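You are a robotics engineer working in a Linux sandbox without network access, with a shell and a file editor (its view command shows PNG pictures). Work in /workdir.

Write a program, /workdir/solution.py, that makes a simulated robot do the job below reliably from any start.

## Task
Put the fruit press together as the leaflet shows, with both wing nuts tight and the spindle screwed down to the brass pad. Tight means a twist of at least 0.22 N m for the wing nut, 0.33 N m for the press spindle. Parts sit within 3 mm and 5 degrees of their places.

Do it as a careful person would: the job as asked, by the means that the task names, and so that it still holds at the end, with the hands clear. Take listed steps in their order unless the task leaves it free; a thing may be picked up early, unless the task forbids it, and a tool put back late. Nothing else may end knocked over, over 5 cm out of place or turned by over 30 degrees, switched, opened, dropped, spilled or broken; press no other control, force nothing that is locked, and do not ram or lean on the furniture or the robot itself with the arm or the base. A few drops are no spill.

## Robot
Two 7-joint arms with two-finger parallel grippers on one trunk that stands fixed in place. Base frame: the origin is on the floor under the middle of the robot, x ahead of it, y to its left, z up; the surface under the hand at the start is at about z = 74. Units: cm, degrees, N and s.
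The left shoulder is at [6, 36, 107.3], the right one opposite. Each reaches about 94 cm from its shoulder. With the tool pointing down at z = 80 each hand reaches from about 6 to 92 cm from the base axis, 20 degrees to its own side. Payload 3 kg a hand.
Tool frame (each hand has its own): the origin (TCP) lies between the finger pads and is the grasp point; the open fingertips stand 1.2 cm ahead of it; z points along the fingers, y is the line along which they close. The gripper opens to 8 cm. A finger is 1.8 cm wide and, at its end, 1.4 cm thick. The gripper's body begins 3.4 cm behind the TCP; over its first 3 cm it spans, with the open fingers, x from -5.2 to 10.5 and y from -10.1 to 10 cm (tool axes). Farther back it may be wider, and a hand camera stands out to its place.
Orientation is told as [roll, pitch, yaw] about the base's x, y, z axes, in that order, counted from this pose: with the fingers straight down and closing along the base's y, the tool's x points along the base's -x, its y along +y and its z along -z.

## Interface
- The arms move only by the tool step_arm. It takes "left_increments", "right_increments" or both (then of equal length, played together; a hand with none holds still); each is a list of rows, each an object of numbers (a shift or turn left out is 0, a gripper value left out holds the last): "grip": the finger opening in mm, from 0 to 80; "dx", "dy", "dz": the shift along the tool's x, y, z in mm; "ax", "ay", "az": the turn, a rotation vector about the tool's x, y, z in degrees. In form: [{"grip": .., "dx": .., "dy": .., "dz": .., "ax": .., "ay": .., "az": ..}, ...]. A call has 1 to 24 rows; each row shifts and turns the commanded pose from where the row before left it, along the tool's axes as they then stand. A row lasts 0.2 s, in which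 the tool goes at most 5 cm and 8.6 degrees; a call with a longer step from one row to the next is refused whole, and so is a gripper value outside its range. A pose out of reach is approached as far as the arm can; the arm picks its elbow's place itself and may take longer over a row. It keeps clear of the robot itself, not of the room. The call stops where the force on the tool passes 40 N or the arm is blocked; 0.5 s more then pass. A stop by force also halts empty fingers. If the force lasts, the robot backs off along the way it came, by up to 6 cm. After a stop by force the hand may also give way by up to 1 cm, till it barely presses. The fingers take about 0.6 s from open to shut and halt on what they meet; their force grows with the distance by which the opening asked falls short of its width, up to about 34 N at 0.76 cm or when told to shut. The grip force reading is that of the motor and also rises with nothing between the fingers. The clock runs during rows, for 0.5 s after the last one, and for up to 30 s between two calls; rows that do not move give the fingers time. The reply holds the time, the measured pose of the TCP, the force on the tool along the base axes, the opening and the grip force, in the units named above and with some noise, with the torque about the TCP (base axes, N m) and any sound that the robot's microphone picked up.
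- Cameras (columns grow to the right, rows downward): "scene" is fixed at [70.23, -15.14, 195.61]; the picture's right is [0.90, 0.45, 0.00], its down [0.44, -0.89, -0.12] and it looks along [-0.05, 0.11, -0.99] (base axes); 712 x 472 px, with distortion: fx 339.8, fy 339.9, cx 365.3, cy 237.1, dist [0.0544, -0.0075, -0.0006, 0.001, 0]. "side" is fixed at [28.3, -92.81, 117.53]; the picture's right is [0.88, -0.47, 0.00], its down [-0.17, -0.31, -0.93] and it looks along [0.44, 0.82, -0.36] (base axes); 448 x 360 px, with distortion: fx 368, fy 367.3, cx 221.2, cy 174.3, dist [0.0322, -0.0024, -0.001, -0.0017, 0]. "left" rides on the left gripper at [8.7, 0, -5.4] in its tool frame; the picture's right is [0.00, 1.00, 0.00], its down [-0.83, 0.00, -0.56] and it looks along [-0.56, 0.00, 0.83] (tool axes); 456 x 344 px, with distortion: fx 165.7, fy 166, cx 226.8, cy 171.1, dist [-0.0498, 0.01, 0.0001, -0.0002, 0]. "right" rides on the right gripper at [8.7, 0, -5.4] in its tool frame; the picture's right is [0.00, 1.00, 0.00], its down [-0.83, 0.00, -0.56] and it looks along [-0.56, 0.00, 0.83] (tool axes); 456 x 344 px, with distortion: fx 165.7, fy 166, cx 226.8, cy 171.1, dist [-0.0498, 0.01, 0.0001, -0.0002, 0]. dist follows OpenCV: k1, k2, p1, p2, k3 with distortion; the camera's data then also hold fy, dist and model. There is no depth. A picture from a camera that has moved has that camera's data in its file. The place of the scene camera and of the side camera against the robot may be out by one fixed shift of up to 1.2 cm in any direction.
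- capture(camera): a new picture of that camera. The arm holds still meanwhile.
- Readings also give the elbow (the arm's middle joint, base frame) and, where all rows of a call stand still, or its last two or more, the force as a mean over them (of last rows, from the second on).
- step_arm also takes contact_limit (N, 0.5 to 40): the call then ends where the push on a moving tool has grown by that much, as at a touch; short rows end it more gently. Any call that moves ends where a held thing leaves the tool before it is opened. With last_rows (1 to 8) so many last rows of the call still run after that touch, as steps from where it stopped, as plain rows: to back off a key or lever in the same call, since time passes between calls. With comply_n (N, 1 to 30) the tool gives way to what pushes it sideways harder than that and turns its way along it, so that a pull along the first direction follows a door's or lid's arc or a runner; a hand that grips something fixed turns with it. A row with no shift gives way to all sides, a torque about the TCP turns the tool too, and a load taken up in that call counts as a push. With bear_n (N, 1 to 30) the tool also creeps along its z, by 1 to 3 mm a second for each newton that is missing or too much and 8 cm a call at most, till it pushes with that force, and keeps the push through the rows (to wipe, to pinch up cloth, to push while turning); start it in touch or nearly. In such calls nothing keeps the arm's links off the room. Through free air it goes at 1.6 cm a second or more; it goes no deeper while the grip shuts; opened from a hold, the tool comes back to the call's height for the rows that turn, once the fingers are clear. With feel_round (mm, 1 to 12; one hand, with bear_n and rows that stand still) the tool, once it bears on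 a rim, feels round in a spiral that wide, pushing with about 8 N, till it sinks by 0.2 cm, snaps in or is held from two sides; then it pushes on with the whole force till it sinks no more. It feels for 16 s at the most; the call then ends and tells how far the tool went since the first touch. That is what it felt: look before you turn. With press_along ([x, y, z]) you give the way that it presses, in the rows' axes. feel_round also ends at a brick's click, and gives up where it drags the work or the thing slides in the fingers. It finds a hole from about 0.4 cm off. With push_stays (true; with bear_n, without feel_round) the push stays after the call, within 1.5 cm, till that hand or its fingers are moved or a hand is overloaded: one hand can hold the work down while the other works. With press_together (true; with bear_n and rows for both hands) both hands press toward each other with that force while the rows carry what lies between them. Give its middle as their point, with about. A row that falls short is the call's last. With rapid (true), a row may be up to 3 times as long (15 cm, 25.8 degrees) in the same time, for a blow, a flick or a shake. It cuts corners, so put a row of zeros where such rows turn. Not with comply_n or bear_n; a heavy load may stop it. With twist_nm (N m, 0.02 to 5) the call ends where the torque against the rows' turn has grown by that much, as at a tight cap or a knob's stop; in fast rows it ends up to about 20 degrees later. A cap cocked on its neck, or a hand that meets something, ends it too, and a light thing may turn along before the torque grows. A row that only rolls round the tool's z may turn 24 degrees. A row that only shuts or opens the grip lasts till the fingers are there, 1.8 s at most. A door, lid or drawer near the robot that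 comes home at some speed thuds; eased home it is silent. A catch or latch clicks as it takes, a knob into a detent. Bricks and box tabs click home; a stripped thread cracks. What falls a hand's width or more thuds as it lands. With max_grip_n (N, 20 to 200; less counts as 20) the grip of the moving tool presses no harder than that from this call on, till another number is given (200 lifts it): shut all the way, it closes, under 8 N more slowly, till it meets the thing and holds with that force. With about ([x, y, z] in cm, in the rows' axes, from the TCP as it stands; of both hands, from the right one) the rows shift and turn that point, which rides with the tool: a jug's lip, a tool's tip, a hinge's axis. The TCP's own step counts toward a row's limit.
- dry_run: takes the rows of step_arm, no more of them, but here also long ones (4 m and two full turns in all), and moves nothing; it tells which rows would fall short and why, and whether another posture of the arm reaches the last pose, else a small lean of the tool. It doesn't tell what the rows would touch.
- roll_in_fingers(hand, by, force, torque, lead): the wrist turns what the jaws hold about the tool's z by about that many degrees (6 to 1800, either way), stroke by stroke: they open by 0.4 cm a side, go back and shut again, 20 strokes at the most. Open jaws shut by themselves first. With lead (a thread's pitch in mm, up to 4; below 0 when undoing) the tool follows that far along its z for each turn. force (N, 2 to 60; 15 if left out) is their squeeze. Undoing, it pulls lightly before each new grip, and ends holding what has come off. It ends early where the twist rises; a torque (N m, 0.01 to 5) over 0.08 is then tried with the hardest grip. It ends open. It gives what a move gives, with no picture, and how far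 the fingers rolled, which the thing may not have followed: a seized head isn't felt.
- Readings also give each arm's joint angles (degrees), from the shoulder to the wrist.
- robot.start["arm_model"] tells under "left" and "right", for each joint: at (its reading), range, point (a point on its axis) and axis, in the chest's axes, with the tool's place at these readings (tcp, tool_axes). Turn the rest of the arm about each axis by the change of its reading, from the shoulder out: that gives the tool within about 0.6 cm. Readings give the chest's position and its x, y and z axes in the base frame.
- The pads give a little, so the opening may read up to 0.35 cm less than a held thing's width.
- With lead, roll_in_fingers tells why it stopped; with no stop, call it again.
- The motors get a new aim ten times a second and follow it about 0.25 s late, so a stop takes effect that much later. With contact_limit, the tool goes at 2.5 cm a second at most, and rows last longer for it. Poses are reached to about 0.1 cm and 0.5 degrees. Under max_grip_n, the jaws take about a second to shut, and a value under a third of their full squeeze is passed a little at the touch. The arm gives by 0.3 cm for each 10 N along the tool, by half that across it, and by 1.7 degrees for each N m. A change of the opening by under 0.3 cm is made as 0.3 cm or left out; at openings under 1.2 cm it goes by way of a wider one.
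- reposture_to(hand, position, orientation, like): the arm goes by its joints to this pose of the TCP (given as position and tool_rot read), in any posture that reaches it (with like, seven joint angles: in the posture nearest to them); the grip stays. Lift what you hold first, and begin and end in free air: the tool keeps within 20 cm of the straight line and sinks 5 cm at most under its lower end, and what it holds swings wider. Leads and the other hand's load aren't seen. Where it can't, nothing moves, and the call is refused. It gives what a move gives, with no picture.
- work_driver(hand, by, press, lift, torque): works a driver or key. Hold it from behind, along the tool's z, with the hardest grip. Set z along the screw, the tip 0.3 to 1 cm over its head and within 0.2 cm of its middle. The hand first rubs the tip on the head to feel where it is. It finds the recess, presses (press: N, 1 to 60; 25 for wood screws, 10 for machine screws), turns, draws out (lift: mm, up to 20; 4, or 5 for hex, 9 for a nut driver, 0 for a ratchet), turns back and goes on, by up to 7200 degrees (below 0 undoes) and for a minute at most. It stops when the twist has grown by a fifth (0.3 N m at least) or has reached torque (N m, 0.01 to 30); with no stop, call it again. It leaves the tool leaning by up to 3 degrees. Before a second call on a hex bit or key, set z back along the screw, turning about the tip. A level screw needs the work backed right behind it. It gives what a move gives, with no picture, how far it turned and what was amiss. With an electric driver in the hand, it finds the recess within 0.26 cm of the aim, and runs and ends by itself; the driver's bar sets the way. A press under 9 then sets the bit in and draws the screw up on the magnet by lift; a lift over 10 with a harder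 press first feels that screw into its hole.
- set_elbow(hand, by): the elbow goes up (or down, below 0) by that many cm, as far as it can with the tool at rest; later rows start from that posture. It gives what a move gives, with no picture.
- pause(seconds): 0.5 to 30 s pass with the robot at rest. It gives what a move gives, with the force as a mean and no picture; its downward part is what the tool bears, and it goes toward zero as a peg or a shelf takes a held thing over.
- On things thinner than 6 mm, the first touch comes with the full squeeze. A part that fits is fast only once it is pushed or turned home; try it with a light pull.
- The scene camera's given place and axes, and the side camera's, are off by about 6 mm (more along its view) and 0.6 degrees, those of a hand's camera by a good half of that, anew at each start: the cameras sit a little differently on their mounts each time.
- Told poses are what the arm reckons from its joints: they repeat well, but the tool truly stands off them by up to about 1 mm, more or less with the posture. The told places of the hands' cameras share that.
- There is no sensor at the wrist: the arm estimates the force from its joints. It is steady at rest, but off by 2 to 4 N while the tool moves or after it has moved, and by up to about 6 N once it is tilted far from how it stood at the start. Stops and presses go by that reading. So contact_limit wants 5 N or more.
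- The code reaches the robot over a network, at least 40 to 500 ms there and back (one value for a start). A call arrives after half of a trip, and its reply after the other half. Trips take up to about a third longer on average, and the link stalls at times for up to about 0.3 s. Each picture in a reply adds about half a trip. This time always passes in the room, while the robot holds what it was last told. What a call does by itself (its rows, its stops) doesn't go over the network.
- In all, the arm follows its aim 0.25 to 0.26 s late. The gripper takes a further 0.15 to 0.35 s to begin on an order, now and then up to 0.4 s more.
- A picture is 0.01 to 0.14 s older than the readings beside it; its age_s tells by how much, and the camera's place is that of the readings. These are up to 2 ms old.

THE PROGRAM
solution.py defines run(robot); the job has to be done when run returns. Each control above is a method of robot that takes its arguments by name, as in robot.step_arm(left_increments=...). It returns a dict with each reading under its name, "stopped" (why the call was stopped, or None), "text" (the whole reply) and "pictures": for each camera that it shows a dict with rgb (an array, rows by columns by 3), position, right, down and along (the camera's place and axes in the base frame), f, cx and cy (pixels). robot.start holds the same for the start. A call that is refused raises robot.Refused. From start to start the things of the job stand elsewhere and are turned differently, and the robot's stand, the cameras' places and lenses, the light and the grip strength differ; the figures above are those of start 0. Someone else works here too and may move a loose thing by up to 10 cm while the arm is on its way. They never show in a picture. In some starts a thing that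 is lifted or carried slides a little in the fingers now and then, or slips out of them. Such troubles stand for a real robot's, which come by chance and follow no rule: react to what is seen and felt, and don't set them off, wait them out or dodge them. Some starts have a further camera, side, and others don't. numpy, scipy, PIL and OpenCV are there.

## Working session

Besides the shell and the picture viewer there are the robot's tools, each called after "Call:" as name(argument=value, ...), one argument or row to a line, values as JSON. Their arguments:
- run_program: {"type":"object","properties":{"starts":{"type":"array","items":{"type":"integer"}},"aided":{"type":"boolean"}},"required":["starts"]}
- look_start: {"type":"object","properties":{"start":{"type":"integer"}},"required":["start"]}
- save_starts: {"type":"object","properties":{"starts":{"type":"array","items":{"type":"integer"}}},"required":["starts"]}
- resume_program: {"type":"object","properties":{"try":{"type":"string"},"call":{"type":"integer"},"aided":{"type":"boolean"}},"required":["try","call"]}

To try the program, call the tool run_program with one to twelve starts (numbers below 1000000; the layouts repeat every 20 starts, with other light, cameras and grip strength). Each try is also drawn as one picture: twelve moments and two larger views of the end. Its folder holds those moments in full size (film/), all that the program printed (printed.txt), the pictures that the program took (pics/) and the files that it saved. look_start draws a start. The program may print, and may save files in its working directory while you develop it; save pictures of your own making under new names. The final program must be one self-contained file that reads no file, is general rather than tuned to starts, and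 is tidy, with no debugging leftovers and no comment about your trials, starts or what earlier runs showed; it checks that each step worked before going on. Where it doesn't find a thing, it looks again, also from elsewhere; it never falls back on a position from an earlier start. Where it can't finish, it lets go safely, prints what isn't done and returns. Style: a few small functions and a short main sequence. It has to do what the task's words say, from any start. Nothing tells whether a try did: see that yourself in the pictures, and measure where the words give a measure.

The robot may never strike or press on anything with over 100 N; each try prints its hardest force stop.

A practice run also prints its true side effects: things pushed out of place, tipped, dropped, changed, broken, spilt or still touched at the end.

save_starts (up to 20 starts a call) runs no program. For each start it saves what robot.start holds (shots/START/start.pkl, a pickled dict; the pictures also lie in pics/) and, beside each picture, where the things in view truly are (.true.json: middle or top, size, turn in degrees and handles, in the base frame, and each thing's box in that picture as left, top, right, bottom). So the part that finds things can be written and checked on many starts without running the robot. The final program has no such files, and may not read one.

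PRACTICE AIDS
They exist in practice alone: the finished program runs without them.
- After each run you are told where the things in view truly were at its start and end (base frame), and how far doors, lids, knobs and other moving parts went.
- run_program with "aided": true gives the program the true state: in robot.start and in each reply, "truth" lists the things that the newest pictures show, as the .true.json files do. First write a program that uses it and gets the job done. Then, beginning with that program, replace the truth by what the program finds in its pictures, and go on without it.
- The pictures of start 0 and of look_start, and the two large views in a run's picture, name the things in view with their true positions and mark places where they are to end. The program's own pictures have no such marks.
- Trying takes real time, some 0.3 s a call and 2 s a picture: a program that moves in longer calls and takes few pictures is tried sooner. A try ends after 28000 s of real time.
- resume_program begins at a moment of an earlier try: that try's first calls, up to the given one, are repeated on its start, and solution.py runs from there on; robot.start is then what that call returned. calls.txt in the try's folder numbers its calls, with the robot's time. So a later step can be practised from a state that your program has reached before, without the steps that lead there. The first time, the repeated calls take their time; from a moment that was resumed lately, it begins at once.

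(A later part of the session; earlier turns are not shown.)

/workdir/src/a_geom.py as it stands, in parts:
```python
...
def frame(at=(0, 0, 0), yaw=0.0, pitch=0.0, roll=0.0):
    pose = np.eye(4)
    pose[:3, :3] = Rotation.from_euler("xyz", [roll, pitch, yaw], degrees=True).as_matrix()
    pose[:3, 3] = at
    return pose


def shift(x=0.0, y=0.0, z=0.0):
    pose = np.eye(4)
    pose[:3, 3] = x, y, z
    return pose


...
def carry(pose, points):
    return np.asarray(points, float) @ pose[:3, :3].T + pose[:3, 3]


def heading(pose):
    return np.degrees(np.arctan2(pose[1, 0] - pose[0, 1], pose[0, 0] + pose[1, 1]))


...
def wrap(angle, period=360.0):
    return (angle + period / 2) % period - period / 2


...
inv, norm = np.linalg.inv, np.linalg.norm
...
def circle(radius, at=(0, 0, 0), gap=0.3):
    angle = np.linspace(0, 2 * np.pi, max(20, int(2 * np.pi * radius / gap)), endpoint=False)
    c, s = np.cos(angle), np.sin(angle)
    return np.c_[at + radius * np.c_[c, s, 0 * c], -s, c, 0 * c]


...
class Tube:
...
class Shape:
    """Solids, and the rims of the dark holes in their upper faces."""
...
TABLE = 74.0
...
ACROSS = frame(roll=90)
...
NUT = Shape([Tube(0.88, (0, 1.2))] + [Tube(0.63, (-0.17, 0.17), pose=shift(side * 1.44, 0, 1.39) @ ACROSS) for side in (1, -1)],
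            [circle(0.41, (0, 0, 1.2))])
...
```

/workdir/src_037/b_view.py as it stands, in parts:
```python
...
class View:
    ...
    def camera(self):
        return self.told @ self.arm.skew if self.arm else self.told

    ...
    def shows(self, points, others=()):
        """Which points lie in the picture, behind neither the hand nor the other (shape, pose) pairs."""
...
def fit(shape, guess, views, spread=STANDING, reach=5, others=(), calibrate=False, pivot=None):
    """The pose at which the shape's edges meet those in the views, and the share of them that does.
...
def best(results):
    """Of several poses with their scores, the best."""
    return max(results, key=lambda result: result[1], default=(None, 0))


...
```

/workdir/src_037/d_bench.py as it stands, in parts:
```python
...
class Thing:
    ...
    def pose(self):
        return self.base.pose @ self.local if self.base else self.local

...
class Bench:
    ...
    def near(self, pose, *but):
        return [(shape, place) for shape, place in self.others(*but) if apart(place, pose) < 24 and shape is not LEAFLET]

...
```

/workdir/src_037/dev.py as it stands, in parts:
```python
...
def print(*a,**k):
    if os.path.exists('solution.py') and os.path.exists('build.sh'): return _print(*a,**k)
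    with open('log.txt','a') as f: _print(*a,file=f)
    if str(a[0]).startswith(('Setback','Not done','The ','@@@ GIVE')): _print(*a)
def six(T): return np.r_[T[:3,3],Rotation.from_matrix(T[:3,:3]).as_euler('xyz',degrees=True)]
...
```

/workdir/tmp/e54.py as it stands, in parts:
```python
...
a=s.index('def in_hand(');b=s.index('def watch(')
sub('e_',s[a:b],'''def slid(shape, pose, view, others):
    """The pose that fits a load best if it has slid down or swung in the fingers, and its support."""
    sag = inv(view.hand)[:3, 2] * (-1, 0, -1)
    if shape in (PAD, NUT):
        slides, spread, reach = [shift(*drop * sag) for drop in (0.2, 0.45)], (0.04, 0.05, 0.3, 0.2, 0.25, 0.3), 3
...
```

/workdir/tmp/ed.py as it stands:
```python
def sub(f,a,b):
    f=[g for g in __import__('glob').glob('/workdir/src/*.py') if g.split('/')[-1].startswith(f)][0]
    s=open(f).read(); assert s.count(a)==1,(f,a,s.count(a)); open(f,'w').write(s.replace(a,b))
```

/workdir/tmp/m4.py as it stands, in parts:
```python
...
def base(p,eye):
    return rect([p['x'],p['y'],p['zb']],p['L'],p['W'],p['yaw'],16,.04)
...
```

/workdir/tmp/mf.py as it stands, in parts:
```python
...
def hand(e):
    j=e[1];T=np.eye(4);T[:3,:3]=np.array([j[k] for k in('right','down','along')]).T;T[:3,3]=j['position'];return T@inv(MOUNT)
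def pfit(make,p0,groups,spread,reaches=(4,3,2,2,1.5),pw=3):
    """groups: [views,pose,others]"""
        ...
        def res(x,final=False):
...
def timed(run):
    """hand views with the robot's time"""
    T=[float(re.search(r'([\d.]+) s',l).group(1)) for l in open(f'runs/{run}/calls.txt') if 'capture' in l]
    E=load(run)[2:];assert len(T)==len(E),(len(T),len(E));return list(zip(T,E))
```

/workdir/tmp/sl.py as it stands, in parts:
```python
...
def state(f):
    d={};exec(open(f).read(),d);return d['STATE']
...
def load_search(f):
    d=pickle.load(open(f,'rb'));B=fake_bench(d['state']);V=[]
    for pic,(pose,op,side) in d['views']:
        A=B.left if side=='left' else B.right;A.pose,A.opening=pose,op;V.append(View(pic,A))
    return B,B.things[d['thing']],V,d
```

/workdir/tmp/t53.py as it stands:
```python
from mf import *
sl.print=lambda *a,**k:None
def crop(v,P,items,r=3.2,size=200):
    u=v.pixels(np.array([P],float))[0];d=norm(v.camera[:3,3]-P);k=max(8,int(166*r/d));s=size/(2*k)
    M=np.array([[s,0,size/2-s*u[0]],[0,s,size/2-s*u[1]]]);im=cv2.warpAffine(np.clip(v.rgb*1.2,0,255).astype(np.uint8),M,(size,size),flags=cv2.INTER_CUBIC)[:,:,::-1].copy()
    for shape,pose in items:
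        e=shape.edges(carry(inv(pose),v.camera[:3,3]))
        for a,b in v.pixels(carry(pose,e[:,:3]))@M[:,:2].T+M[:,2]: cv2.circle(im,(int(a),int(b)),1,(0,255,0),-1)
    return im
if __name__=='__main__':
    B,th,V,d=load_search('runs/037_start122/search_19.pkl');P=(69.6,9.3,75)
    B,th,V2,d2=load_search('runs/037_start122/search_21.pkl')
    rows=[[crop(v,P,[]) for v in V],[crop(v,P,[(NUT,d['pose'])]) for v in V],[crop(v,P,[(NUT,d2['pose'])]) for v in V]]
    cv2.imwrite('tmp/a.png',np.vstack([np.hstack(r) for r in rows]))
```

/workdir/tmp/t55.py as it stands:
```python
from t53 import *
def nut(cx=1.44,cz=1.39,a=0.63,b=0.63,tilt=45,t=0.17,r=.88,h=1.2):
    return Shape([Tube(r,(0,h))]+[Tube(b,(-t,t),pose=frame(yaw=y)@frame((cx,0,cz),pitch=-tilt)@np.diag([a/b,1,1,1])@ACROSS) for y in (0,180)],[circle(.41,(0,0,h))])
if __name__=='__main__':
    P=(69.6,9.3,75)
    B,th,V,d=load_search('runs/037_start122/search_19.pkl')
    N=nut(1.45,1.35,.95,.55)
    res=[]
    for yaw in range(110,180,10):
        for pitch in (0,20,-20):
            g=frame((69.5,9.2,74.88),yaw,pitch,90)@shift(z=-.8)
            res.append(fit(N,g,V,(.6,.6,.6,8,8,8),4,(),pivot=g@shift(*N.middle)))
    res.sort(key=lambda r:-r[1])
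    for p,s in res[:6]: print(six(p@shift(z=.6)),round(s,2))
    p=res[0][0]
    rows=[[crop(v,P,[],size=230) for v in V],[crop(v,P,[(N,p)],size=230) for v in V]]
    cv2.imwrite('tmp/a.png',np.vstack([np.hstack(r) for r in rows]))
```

View /workdir/tmp/a.png

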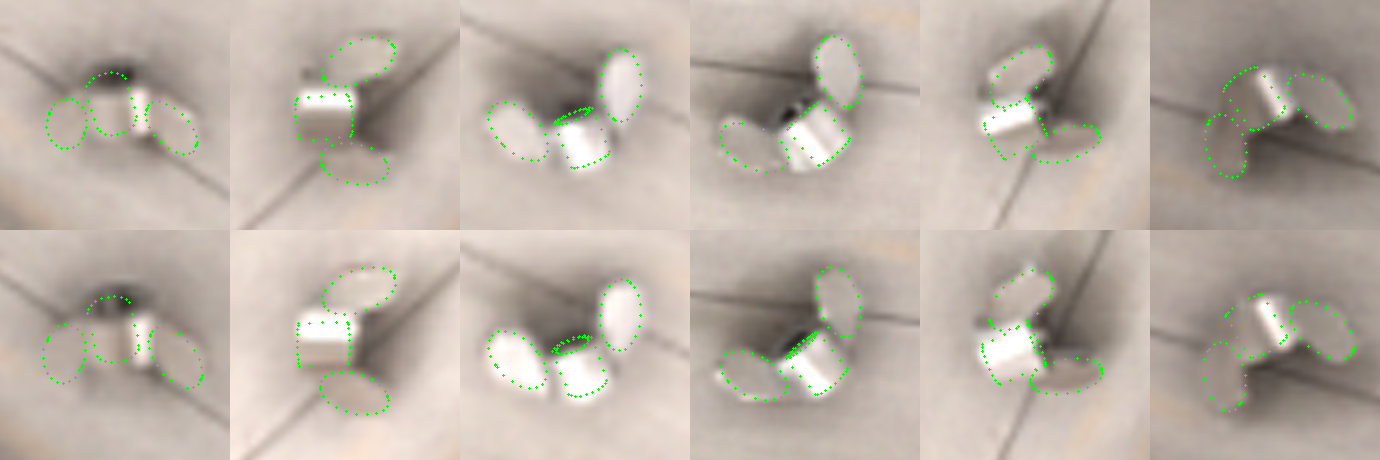

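```bash
cd /workdir; cat > tmp/t57.py <<'E'
from t55 import *
def upright_groups(runs):
    out=[]
    for run in runs:
        E=timed(run);S=[(float(f[-9:-4])/10,state(f)) for f in sorted(glob.glob(f'runs/{run}/state_*.txt'))]
        for k in (10,11):
            # first state in which the nut has a base
            i=next((i for i,(t,s) in enumerate(S) if s['things'][k][0] is not None),None)
            if i is None or S[i-1][1]['things'][k][1] is None: continue
            t0,t1=S[i-1][0],S[i][0];P=np.array(S[i-1][1]['things'][k][1])
            V=[mk(e,3.6) for t,e in E if t0<t<t1][:4]
            V=[v for v in V if norm(v.camera[:3,3]-P[:3,3])<22 and v.shows(P[None,:3,3]).all() and v.hand[2,3]<88][:3]
            if len(V)<2: continue
            q,s=best(fit(NUT,P@frame(yaw=y),V,reach=5) for y in range(0,180,15))
            if s>.6: out.append([V,q,()])
    return out
if __name__=='__main__':
    G=upright_groups(['036_start118','036_start119','036_start121','034_start112','034_start114','034_start115','034_start117'])
    print(len(G))
    N=nut(1.35,1.34,.88,.5,60,.15,.86,1.2)
    rows=[]
    for V,q,_ in G[:4]:
        P=carry(q,(0,0,1))
        rows.append(np.hstack([crop(v,P,it,size=200,r=2.8) for v in (V+V)[:3] for it in ([],[(N,q)])]))
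    cv2.imwrite('tmp/a.png',np.vstack(rows))
    for V,q,_ in G: print(len(V),round(fit(NUT,q,V,reach=3)[1],2),round(fit(N,q,V,reach=3)[1],2))
E
python3 tmp/t57.py
```

```text
10
3 0.88 0.8
3 0.84 0.84
3 0.8 0.79
3 0.78 0.75
2 0.75 0.69
3 0.85 0.8
3 0.78 0.74
2 0.69 0.76
2 0.82 0.79
3 0.78 0.79
```

View /workdir/tmp/a.png

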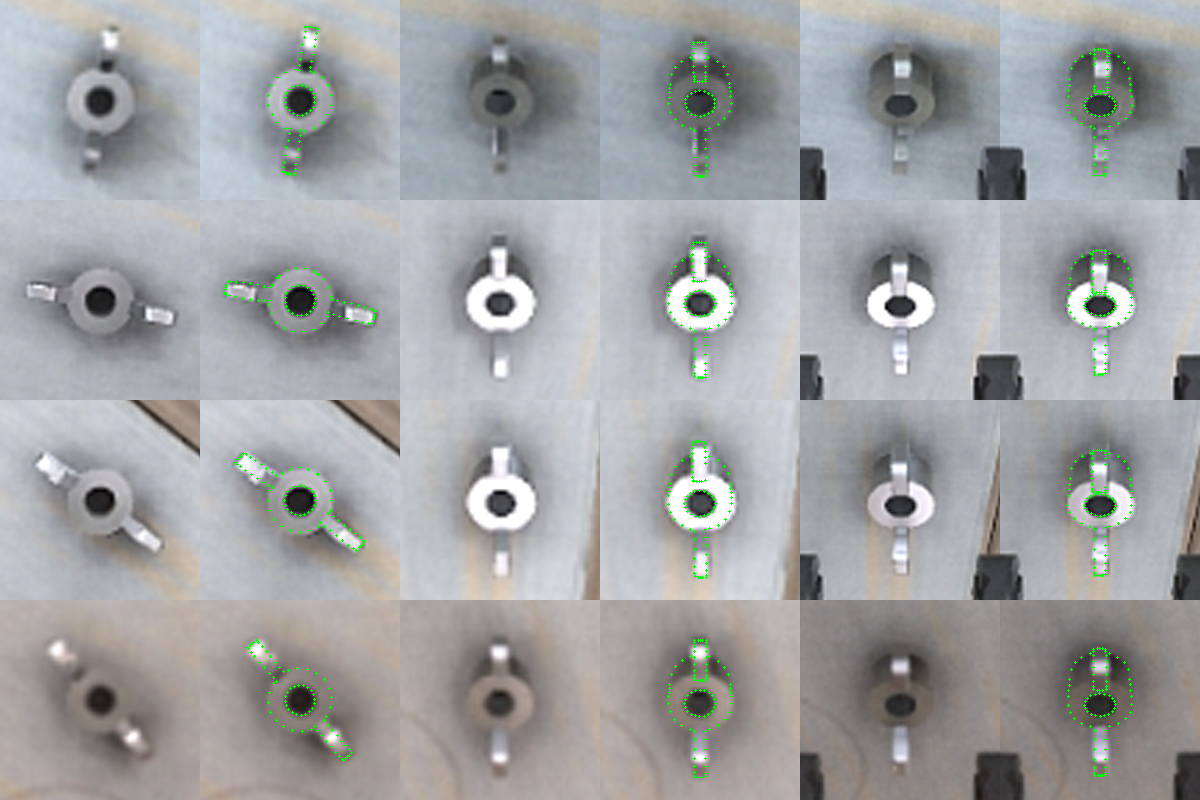

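```bash
cd /workdir; cat > tmp/t58.py <<'E'
from t57 import *
def make(p): return nut(p[0],p[1],p[2],p[3],p[4]*50,p[5],.88,1.2)
G=upright_groups(['036_start118','036_start119','036_start121','034_start112','034_start114','034_start115','034_start117'])
g=frame((68.99,8.58,74.9),136.5,-20,90)@shift(z=-.6)
for n in (15,17,19,21,23,25):
    B,th,V,d=load_search('runs/037_start122/search_%02d.pkl'%n)
    G.append([V,g,()])
for p0 in ([1.4,1.35,.9,.52,1.1,.17],[1.45,1.4,.8,.55,.9,.17]):
    p,poses=pfit(make,p0,G,(.5,.5,.05,2,8,8),pw=1,reaches=(3,2,2,1.5,1.5))
    for q in poses[-6:]: print(six(q@shift(z=.6)), carry(q,make(p).skin)[:,2].min())
P=(69.3,8.9,75)
rows=[[crop(v,P,[(make(p),poses[k])],size=230,r=2.8) for v in G[k][0]] for k in (-4,-1)]
cv2.imwrite('tmp/a.png',np.vstack([np.hstack(r) for r in rows]))
E
python3 tmp/t58.py
```

```text
[1.324, 1.326, 0.883, 0.438, 1.311, 0.165] [np.float64(0.89), np.float64(0.89), np.float64(0.84), np.float64(0.79), np.float64(0.72), np.float64(0.84), np.float64(0.8), np.float64(0.75), np.float64(0.9), np.float64(0.82), np.float64(0.66), np.float64(0.64), np.float64(0.61), np.float64(0.62), np.float64(0.61), np.float64(0.65)]
[ 68.89   8.64  75.03  88.44 -16.28 135.04] 74.13185020390056
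[ 68.91   8.62  75.01  89.21 -16.53 135.87] 74.12642370441768
[ 68.88   8.63  75.01  89.4  -16.72 134.7 ] 74.12799250707094
[ 68.9    8.63  75.06  89.59 -16.64 135.21] 74.17723101511922
[ 68.89   8.63  75.02  89.7  -18.32 135.48] 74.13465545706627
[ 68.91   8.61  75.01  89.11 -17.21 135.67] 74.1243556891809
[1.331, 1.335, 0.871, 0.44, 1.318, 0.165] [np.float64(0.89), np.float64(0.89), np.float64(0.85), np.float64(0.79), np.float64(0.72), np.float64(0.85), np.float64(0.8), np.float64(0.76), np.float64(0.9), np.float64(0.86), np.float64(0.65), np.float64(0.65), np.float64(0.63), np.float64(0.62), np.float64(0.61), np.float64(0.65)]
[ 68.9    8.63  75.03  88.53 -16.27 135.37] 74.13681446639814
[ 68.93   8.6   75.03  89.7  -16.68 136.48] 74.14259440634257
[ 68.89   8.62  75.    89.47 -16.71 135.  ] 74.1194848074671
[ 68.91   8.62  75.05  89.35 -16.79 135.6 ] 74.1662198241505
[ 68.9    8.62  75.01  89.74 -18.36 135.77] 74.13086496947476
[ 68.91   8.61  75.01  89.1  -17.08 135.89] 74.12175313136767
```

View /workdir/tmp/a.png

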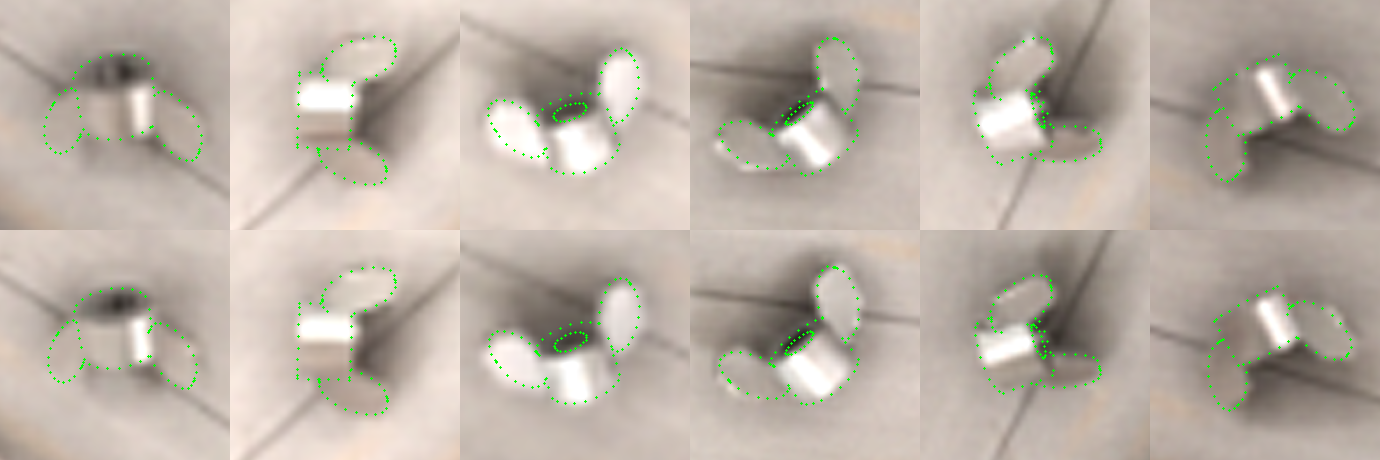

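```bash
cd /workdir; cp -r src src_038; cat tmp/ed.py; cat > tmp/e1.py <<'E'
from ed import sub
sub('a_','''NUT = Shape([Tube(0.88, (0, 1.2))] + [Tube(0.63, (-0.17, 0.17), pose=shift(side * 1.44, 0, 1.39) @ ACROSS) for side in (1, -1)],
            [circle(0.41, (0, 0, 1.2))])
''','''WING = frame((1.33, 0, 1.33), pitch=-66) @ np.diag([1.33, 1, 0.67, 1]) @ ACROSS
NUT = Shape([Tube(0.88, (0, 1.2))] + [Tube(0.66, (-0.17, 0.17), pose=frame(yaw=yaw) @ WING) for yaw in (0, 180)],
            [circle(0.41, (0, 0, 1.2))])
''')
E
python3 tmp/e1.py; cat > tmp/t59.py <<'E'
from t53 import *
import time
from multiprocessing import Pool
RESTS={'up':np.eye(4),'side+':frame(pitch=20,roll=90),'side-':frame(pitch=-20,roll=90),'cap':frame(roll=127)}
RESTS={k:shift(*-carry(r,NUT.middle)[:2],-carry(r,NUT.skin)[:,2].min())@r for k,r in RESTS.items()}
def job(a):
    f,spot=a
    B,th,V,d=load_search(f);t=time.time()
    if spot is None: spot=carry(d['pose'],NUT.middle)
    others=B.near(shift(*spot),th);res=[]
    for name,r in RESTS.items():
        for yaw in range(0,180 if name=='up' else 360,30):
            pl=frame((*spot[:2],TABLE),yaw)
            p,s=fit(NUT,pl@r,V,(1,1,.1,2,2,15),5,others,pivot=pl)
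            res.append((s,name,p))
    res.sort(key=lambda r:-r[0]);out=[];seen=[]
    for s,n,p in res:
        if any(n==m and abs(wrap(heading(p@inv(RESTS[n]))-heading(q@inv(RESTS[n]))))<20 for m,q in seen): continue
        seen.append((n,p));out.append('%s %.2f %s y%d'%(n,s,carry(p,NUT.middle)[:2].round(1),heading(p@inv(RESTS[n]))))
    return f[-13:-4]+' %d '%len(V)+' | '.join(out[:4])+' %.0fs'%(time.time()-t)
if __name__=='__main__':
    fs=[('runs/037_start122/search_%02d.pkl'%n,(69.6,9.3,75)) for n in (3,9,*range(10,26))]+[('runs/037_start122/search_%02d.pkl'%n,None) for n in (0,1,2,4,5,6,7,8)]
    for r in Pool(4).imap(job,fs): print(r,flush=True)
E
nproc; OMP_NUM_THREADS=1 python3 tmp/t59.py
```

```text
def sub(f,a,b):
    f=[g for g in __import__('glob').glob('/workdir/src/*.py') if g.split('/')[-1].startswith(f)][0]
    s=open(f).read(); assert s.count(a)==1,(f,a,s.count(a)); open(f,'w').write(s.replace(a,b))
2
search_03 3 side- 0.61 [69.4  8.9] y136 | cap 0.48 [69.3  9.6] y64 | cap 0.46 [69.7  9.9] y-115 | cap 0.45 [69.7  8.9] y28 7s
search_09 3 side- 0.64 [69.3  8.9] y138 | up 0.54 [69.6  9.3] y89 | cap 0.53 [69.9  9.3] y3 | cap 0.53 [69.5  9.7] y-89 7s
search_10 6 side- 0.58 [69.3  8.9] y139 | cap 0.52 [69.8  9.2] y-12 | side- 0.48 [69.3  9.7] y-98 | cap 0.48 [69.5  9.6] y-96 13s
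search_11 6 side- 0.61 [69.3  8.9] y136 | up 0.52 [69.6  9.3] y91 | cap 0.48 [69.7  9.5] y-48 | cap 0.46 [69.8  9.4] y112 13s
search_12 3 side- 0.59 [69.3  8.9] y141 | cap 0.59 [70.   9.5] y112 | side+ 0.54 [69.4  9. ] y137 | up 0.52 [69.6  9.4] y89 6s
search_13 6 side- 0.63 [69.2  8.9] y135 | cap 0.48 [69.7  9.5] y-34 | cap 0.47 [69.8  9.4] y109 | up 0.47 [69.6  9.4] y90 14s
search_14 3 side- 0.65 [69.3  9. ] y139 | cap 0.60 [69.6  9.3] y-38 | side+ 0.58 [69.3  9.1] y131 | cap 0.54 [69.5  9.6] y-89 7s
search_15 6 side- 0.66 [69.2  9. ] y134 | side+ 0.50 [69.3  9.1] y132 | cap 0.48 [69.6  9.5] y-36 | up 0.48 [69.6  9.4] y90 14s
search_16 3 side- 0.66 [69.3  8.9] y138 | side+ 0.59 [69.3  9.1] y124 | up 0.57 [69.6  9.3] y89 | cap 0.55 [69.6  9.7] y-94 7s
search_17 6 side- 0.65 [69.2  8.9] y135 | side+ 0.51 [69.2  9. ] y130 | up 0.49 [69.6  9.3] y90 | cap 0.49 [69.3  8.9] y146 13s
search_18 3 side- 0.67 [69.3  8.9] y136 | cap 0.53 [69.9  9.2] y0 | cap 0.53 [69.6  9.4] y-39 | side+ 0.53 [69.4  9. ] y138 7s
search_19 6 side- 0.62 [69.2  8.9] y134 | cap 0.49 [69.6  9.7] y-98 | cap 0.48 [69.6  9.5] y-39 | cap 0.47 [69.9  9.3] y-1 14s
search_20 3 side- 0.67 [69.2  8.9] y132 | cap 0.55 [70.   9.3] y0 | cap 0.54 [69.5  9.6] y-91 | cap 0.51 [69.6  9.4] y-39 7s
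search_21 6 side- 0.62 [69.2  9. ] y134 | side+ 0.49 [69.4  8.9] y138 | cap 0.48 [69.7  9.5] y-50 | cap 0.47 [70.   9.3] y0 14s
search_22 3 side- 0.65 [69.2  8.9] y134 | side+ 0.57 [69.3  9. ] y128 | up 0.57 [69.6  9.3] y89 | cap 0.56 [69.4  8.9] y135 7s
search_23 6 side- 0.62 [69.2  9. ] y135 | cap 0.49 [69.6  9.5] y-36 | side+ 0.49 [69.3  9. ] y129 | cap 0.49 [69.6  9.7] y-93 14s
search_24 3 side- 0.58 [69.3  8.9] y142 | cap 0.53 [69.6  9.4] y-38 | up 0.52 [69.6  9.3] y90 | cap 0.51 [69.9  9.2] y2 7s
search_25 6 side- 0.66 [69.2  8.9] y135 | side+ 0.50 [69.2  9.1] y126 | up 0.49 [69.6  9.3] y91 | cap 0.49 [69.2  8.8] y147 14s
search_00 3 up 0.68 [ 39.6 -16.4] y152 | side- 0.50 [ 39.6 -15.9] y-27 | cap 0.50 [ 39.6 -16. ] y-35 | cap 0.48 [ 39.8 -16.2] y-55 7s
search_01 6 up 0.54 [ 39.3 -16.4] y-17 | side- 0.41 [ 39.7 -15.9] y-3 | side- 0.39 [ 40.2 -15.8] y-160 | side+ 0.39 [ 39.8 -15.9] y-43 13s
search_02 3 side+ 0.45 [ 91.7 -27.8] y56 | up 0.35 [ 91.6 -27.6] y119 | side+ 0.34 [ 92.1 -27.7] y-101 | side- 0.33 [ 91.9 -27.3] y175 4s
search_04 3 cap 0.32 [26.8  7.7] y-47 | side+ 0.26 [26.7  7.6] y-39 | up 0.26 [26.7  7.2] y88 | side- 0.26 [26.6  7.6] y-39 5s
search_05 3 cap 0.49 [ 40.  -16.5] y-176 | cap 0.48 [ 40.2 -15.7] y-38 | side- 0.45 [ 40.2 -15.9] y-170 | cap 0.43 [ 39.9 -16.3] y154 6s
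search_06 3 cap 0.66 [ 32.  -42.6] y-164 | cap 0.58 [ 31.9 -43.2] y166 | cap 0.52 [ 31.6 -42.9] y-122 | side+ 0.48 [ 32.8 -42.3] y-58 4s
search_07 6 cap 0.46 [ 31.9 -43.1] y168 | cap 0.41 [ 31.2 -43.8] y-81 | cap 0.40 [ 31.4 -43.3] y18 | side- 0.33 [ 31.8 -43.2] y27 6s
search_08 3 cap 0.44 [ 77.5 -13.4] y62 | cap 0.41 [ 78.4 -13. ] y-128 | cap 0.41 [ 77.6 -13. ] y108 | side- 0.40 [ 78.3 -13.1] y-170 4s
```

```bash
cd /workdir; cat > tmp/t60.py <<'E'
from t53 import *
rows=[]
for n,P in ((1,(39.4,-16.4,75)),(7,(31.9,-43.1,75))):
    B,th,V,d=load_search('runs/037_start122/search_%02d.pkl'%n)
    rows.append([crop(v,P,[],size=200,r=5) for v in V])
    print([(t.name,None if t.local is None else t.pose[:3,3].round(1),t.askew,t.base and t.base.name) for t in B.nuts+[B.spindle,B.block,B.rack]])
cv2.imwrite('tmp/a.png',np.vstack([np.hstack(r) for r in rows]))
E
python3 tmp/t60.py; grep -v "cand\|rest " runs/037_start122/log.txt | head -60; ls runs/*/search_*.pkl | wc -l
```

```text
[('nut', array([ 40.4, -15. ,  75.1]), True, None), ('nut', array([ 39.4, -16.4,  74. ]), False, None), ('spindle', array([ 29.6, -42.8,  74.8]), False, None), ('block', array([ 35.7, -40.7,  74. ]), False, None), ('rack', array([37.5, 35.2, 74. ]), False, None)]
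[('nut', array([ 30.6, -42.5,  75.5]), True, None), ('nut', array([ 39.4, -16.4,  74. ]), False, None), ('spindle', array([ 29.6, -42.8,  74.8]), False, None), ('block', array([ 35.7, -40.7,  74. ]), False, None), ('rack', array([37.5, 35.2, 74. ]), False, None)]
##### retrieve
=== state at 1024.4
spot nut [ 39.67 -16.33  74.     0.     0.   125.  ] 0.94
  sight nut [ 0.11  0.25 -0.    0.    0.   29.69] 0.86
  elbow -5.6 14.9 30.9 [-5.5, 15.0, 30.8]
  search 0 0.56 [ 39.82 -15.85  75.26  79.26 -39.25 -30.13]
    [s000]
  elbow -5.3 15.8 30.6 [-5.3, 15.8, 30.6]
  elbow 4.6 -21.8 32.2 [20.1, -19.5, 14.0]
  search 1 0.3 [ 39.85 -15.83  75.38  78.79 -38.15 -31.6 ]
    [s001]
  elbow 11.4 47.0 20.8 [19.5, 45.4, 7.6]
  elbow 2.4 47.3 26.1 [9.6, 45.4, 13.0]
  search 2 0.22 [ 91.05 -26.74  77.62  47.44 -46.95  81.82]
    [s002]
  elbow 20.7 52.3 23.4 [31.8, 50.0, 4.6]
  search 3 0.46 [  69.68    9.58   75.17   84.24  -30.7  -153.23]
    [s003]
  search 4 0.24 [  26.55    7.38   74.87   90.18   11.74 -152.73]
    [s004]
  search 5 0.23 [ 40.39 -15.51  75.16  89.63 -19.8  -28.37]
    [s005]
  elbow 3.7 -27.4 20.2 [3.7, -27.4, 20.2]
  elbow 3.7 -27.4 20.2 [3.7, -27.4, 20.2]
  search 6 0.61 [ 31.63 -42.45  75.51  87.81 -23.81  95.5 ]
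    [s006]
  search 7 0.46 [ 31.38 -43.54  75.53 102.19 -24.15 -61.21]
    [s007]
  elbow -34.8 14.5 48.3 [-5.0, 10.0, 18.0]
  elbow -6.3 36.4 21.9 [7.5, 34.5, 3.9]
  elbow -17.7 22.1 21.4 [-17.7, 22.1, 21.4]
  search 8 0.11 [  77.97  -13.12   80.35 -117.91  -40.55  -98.56]
    [s008]
##### fasten_nut
=== state at 1256.1
  elbow -17.7 22.1 21.4 [-17.7, 22.1, 21.4]
spot pan [51.8 -0.5 74.   0.   0.   0. ] 0.67
  sight pan [-0.01 -0.03  0.    0.    0.    0.14] 0.63
spot nut [ 41.   -15.03  74.     0.     0.   145.  ] 0.67
spot nut [ 40.67 -14.7   74.     0.     0.    20.  ] 0.52
  sight nut [-0.4  -0.16 -0.    0.    0.   30.78] 0.41
    [s009]
spot nut [ 68.33   8.    74.     0.     0.   135.  ] 0.79
spot nut [ 69.33   9.67  74.     0.     0.   105.  ] 0.97
  sight nut [ 0.15 -0.02  0.    0.    0.   -8.59] 0.55
choose nut 3.15 [69.31  9.81 76.54  0.    0.    6.41] [ 36.   -28.    76.54   0.     0.    60.  ]
  sight nut [  0.04  -0.2   -0.     0.     0.   -12.25] 0.47
  sight nut [ 0.12 -0.06 -0.    0.    0.   -1.82] 0.28
    [s010]
Setback with the wing nuts: the nut is not where it was.
    [s011]
##### fasten_nut
=== state at 1332.2
spot pan [52.15 -0.15 74.    0.    0.    0.  ] 0.81
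  sight pan [-0.47  0.23 -0.01  0.    0.    7.95] 0.64
  elbow 3.4 -49.5 -22.2 [-1.5, -48.2, -17.4]
spot nut [69.17  9.88 74.    0.    0.   65.  ] 0.94
  sight nut [-0.26 -0.57 -0.    0.    0.   25.67] 0.55
choose nut 4.55 [69.58  9.4  76.54  0.    0.    0.67] [ 36.   -28.    76.54   0.     0.    60.  ]
  sight nut [ 0.44  0.05  0.    0.    0.   -7.18] 0.45
209
```

View /workdir/tmp/a.png

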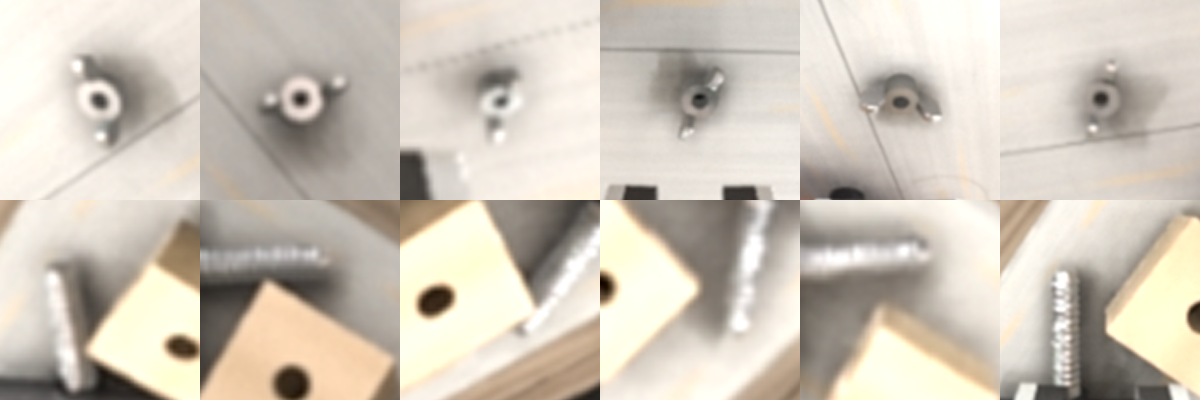

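```bash
cd /workdir; grep -h -B3 -A3 "shut.*open \(3\.[6-9]\|4\.\)" runs/0[23]*/log.txt | grep -A6 "choose nut" | head -40; grep -l "lies nut" runs/*/log.txt; grep -h "lies nut" runs/*/log.txt | head -30
```

```text
runs/031_start47/log.txt
runs/031_start51/log.txt
runs/035_start10/log.txt
runs/037_start122/log.txt
  lies nut [ 62.92 -29.01  75.     2.97  -5.07 131.01]
  lies nut [ 55.95 -25.96  75.29  60.02   3.06  63.45]
  lies nut [ 55.93 -26.01  74.94   7.37  15.89  67.44]
  lies nut [ 49.31 -22.41  75.67 -34.74 -49.25   9.46]
  lies nut [ 69.61   9.29  75.07  95.5   23.19 -33.85]
  lies nut [  69.58    9.36   75.7   -13.3    53.47 -150.18]
  lies nut [ 69.56   9.4   75.68 -25.05 -57.58  52.72]
  lies nut [ 69.62   9.3   75.04  90.71  25.22 -51.28]
  lies nut [ 69.59   9.32  75.08  95.82  22.16 -34.77]
  lies nut [ 69.58   9.33  75.8   12.32 -66.52  27.91]
  lies nut [  69.57    9.41   75.68   19.95   68.45 -133.59]
  lies nut [ 69.57   9.31  75.04  95.62  22.08 -35.15]
```

```bash
cd /workdir; for r in 031_start47 031_start51 035_start10; do echo == $r; grep -v "cand\|rest \|\[s0\|elbow" runs/$r/log.txt | grep -B6 -A14 "lies nut" | cut -c1-170 | head -70; done
```

```text
== 031_start47
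##### retrieve
=== state at 1182.0
  search 2 0.49 [ 45.87 -30.55  75.88  22.57 -45.95  55.72]
  search 3 0.42 [ 85.34 -12.65  84.03  27.67  48.02  88.76]
  search 4 0.6 [  63.38  -27.72   75.51  -39.77   57.   -109.27]
  search 5 1.11 [ 62.92 -29.01  75.     2.97  -5.07 131.01]
  lies nut [ 62.92 -29.01  75.     2.97  -5.07 131.01]
choose nut 1.29 [ 62.85 -28.88  75.72   2.97   4.91 131.53] [ 60.1  -21.83  75.73   0.    10.    60.  ]
  in the way 0
  sight nut [-0.   -0.02  0.    0.02  0.01  0.23] 1.0
  sight nut [ 0.03  0.03 -0.   -0.09 -0.05 -0.99] 1.0
  shut t=1287.0 [ 62.8  -28.86  75.71   3.     5.   131.  ] F [-0.4  0.   1. ] T [-0.15  0.    0.19] open 1.7 36.1  
  held [-0.02  0.01 -0.01  0.    0.    0.  ] 0.94 [ 0.09  0.01 -0.11  0.02  2.63  0.  ] 0.94
  STOP t=1298.1 [ 60.16 -21.81  75.75   0.2   10.1   60.1 ] F [ 0.3 -0.3 -0.2] T [-0.08  0.14  0.09] open 1.7 35.9 stopped in row 6 (right hand): the force on the tool ch
  set down, 0.04 left t=1298.1 [ 60.16 -21.81  75.75   0.2   10.1   60.1 ] F [ 0.3 -0.3 -0.2] T [-0.08  0.14  0.09] open 1.7 35.9 stopped in row 6 (right hand): the force
##### fasten_nut
=== state at 1302.3
spot pan [55.75  8.62 74.    0.    0.    0.  ] 0.34
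spot pan [55.75  8.62 74.    0.    0.    0.  ] 0.33
spot pan [57.67  4.33 74.    0.    0.    0.  ] 0.44
spot pan [57.75  4.29 74.    0.    0.    0.  ] 0.42
== 031_start51
  held [ 0.03  0.01  0.01 -0.    0.    0.  ] 0.19 [  0.16  -0.03   0.64   0.02 -18.2   -0.  ] 0.35
  STOP t=1351.9 [ 56.09 -25.83  75.71  -0.     9.8   59.9 ] F [ 0.4 -0.5  2.4] T [ 0.   -0.01  0.11] open 1.7 33.9 stopped in row 6 (right hand): the force on the tool ch
##### retrieve
=== state at 1356.2
  search 2 1.02 [ 55.82 -25.83  75.03  83.73   3.78  65.41]
  search 3 0.71 [ 55.95 -25.96  75.29  60.02   3.06  63.45]
  lies nut [ 55.95 -25.96  75.29  60.02   3.06  63.45]
Setback with picking up the nut: no way to pick up the fallen nut.
##### retrieve
=== state at 1401.2
  search 4 0.62 [ 56.29 -27.15  75.17  70.78  18.56  83.82]
  search 5 1.0 [ 55.93 -26.01  74.94   7.37  15.89  67.44]
  lies nut [ 55.93 -26.01  74.94   7.37  15.89  67.44]
Setback with picking up the nut: no way to pick up the fallen nut.
##### retrieve
=== state at 1444.6
  search 6 0.53 [ 55.4  -27.2   74.97 -85.56   7.92  70.36]
  search 7 0.51 [ 55.37 -27.27  75.17 -77.45   7.81  70.83]
  search 8 0.8 [  86.22  -18.59   81.98   50.28  -12.33 -100.56]
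clock: 1509.2
left_position: [34.07, 45.98, 105.13]
left_tool_rot: [0.1, -0.1, -0.2]
left_ft_force: [0.2, -2.4, -2.9]
left_torque: [0.26, 0.05, 0.13]
left_opening: 2.22
left_finger_force: 0.1
left_joint angles: [-2.6, -48.2, -16.2, 161.9, -13.3, 65.6, -8.3]
== 035_start10
##### retrieve
=== state at 720.0
  search 6 0.7 [ 56.8   -9.96  80.37 -19.09  40.12  94.4 ]
  search 7 0.62 [ 57.74 -10.08  79.97 113.23  14.32 143.5 ]
  search 8 0.68 [  66.47   -9.76   80.45  -14.56  -41.81 -130.66]
  search 9 0.73 [ 49.31 -22.41  75.67 -34.74 -49.25   9.46]
  lies nut [ 49.31 -22.41  75.67 -34.74 -49.25   9.46]
@@@ GIVE UP nut no way to pick up the fallen nut
Setback with picking up the nut: no way to pick up the fallen nut.
##### retrieve
=== state at 826.3
  search 10 0.9 [ 48.02 -22.17  74.96  -1.21   1.17 135.65]
  search 11 0.85 [ 48.   -22.16  74.98  -0.59   2.72 135.78]
##### fasten_nut
=== state at 878.5
spot pan [61.57 -4.65 74.    0.    0.    0.  ] 0.79
  sight pan [ 0.02 -0.1  -0.    0.    0.    0.06] 0.73
spot nut [ 48.38 -22.19  74.     0.     0.    85.  ] 0.91
  sight nut [-0.01  0.36 -0.    0.    0.   51.69] 0.92
choose nut 1.09 [ 48.02 -22.16  75.5    0.     0.   136.69] [ 61.49 -14.19  93.31   0.     0.    44.27]
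  sight nut [ 0.01  0.01  0.    0.    0.   -1.43] 0.81
```

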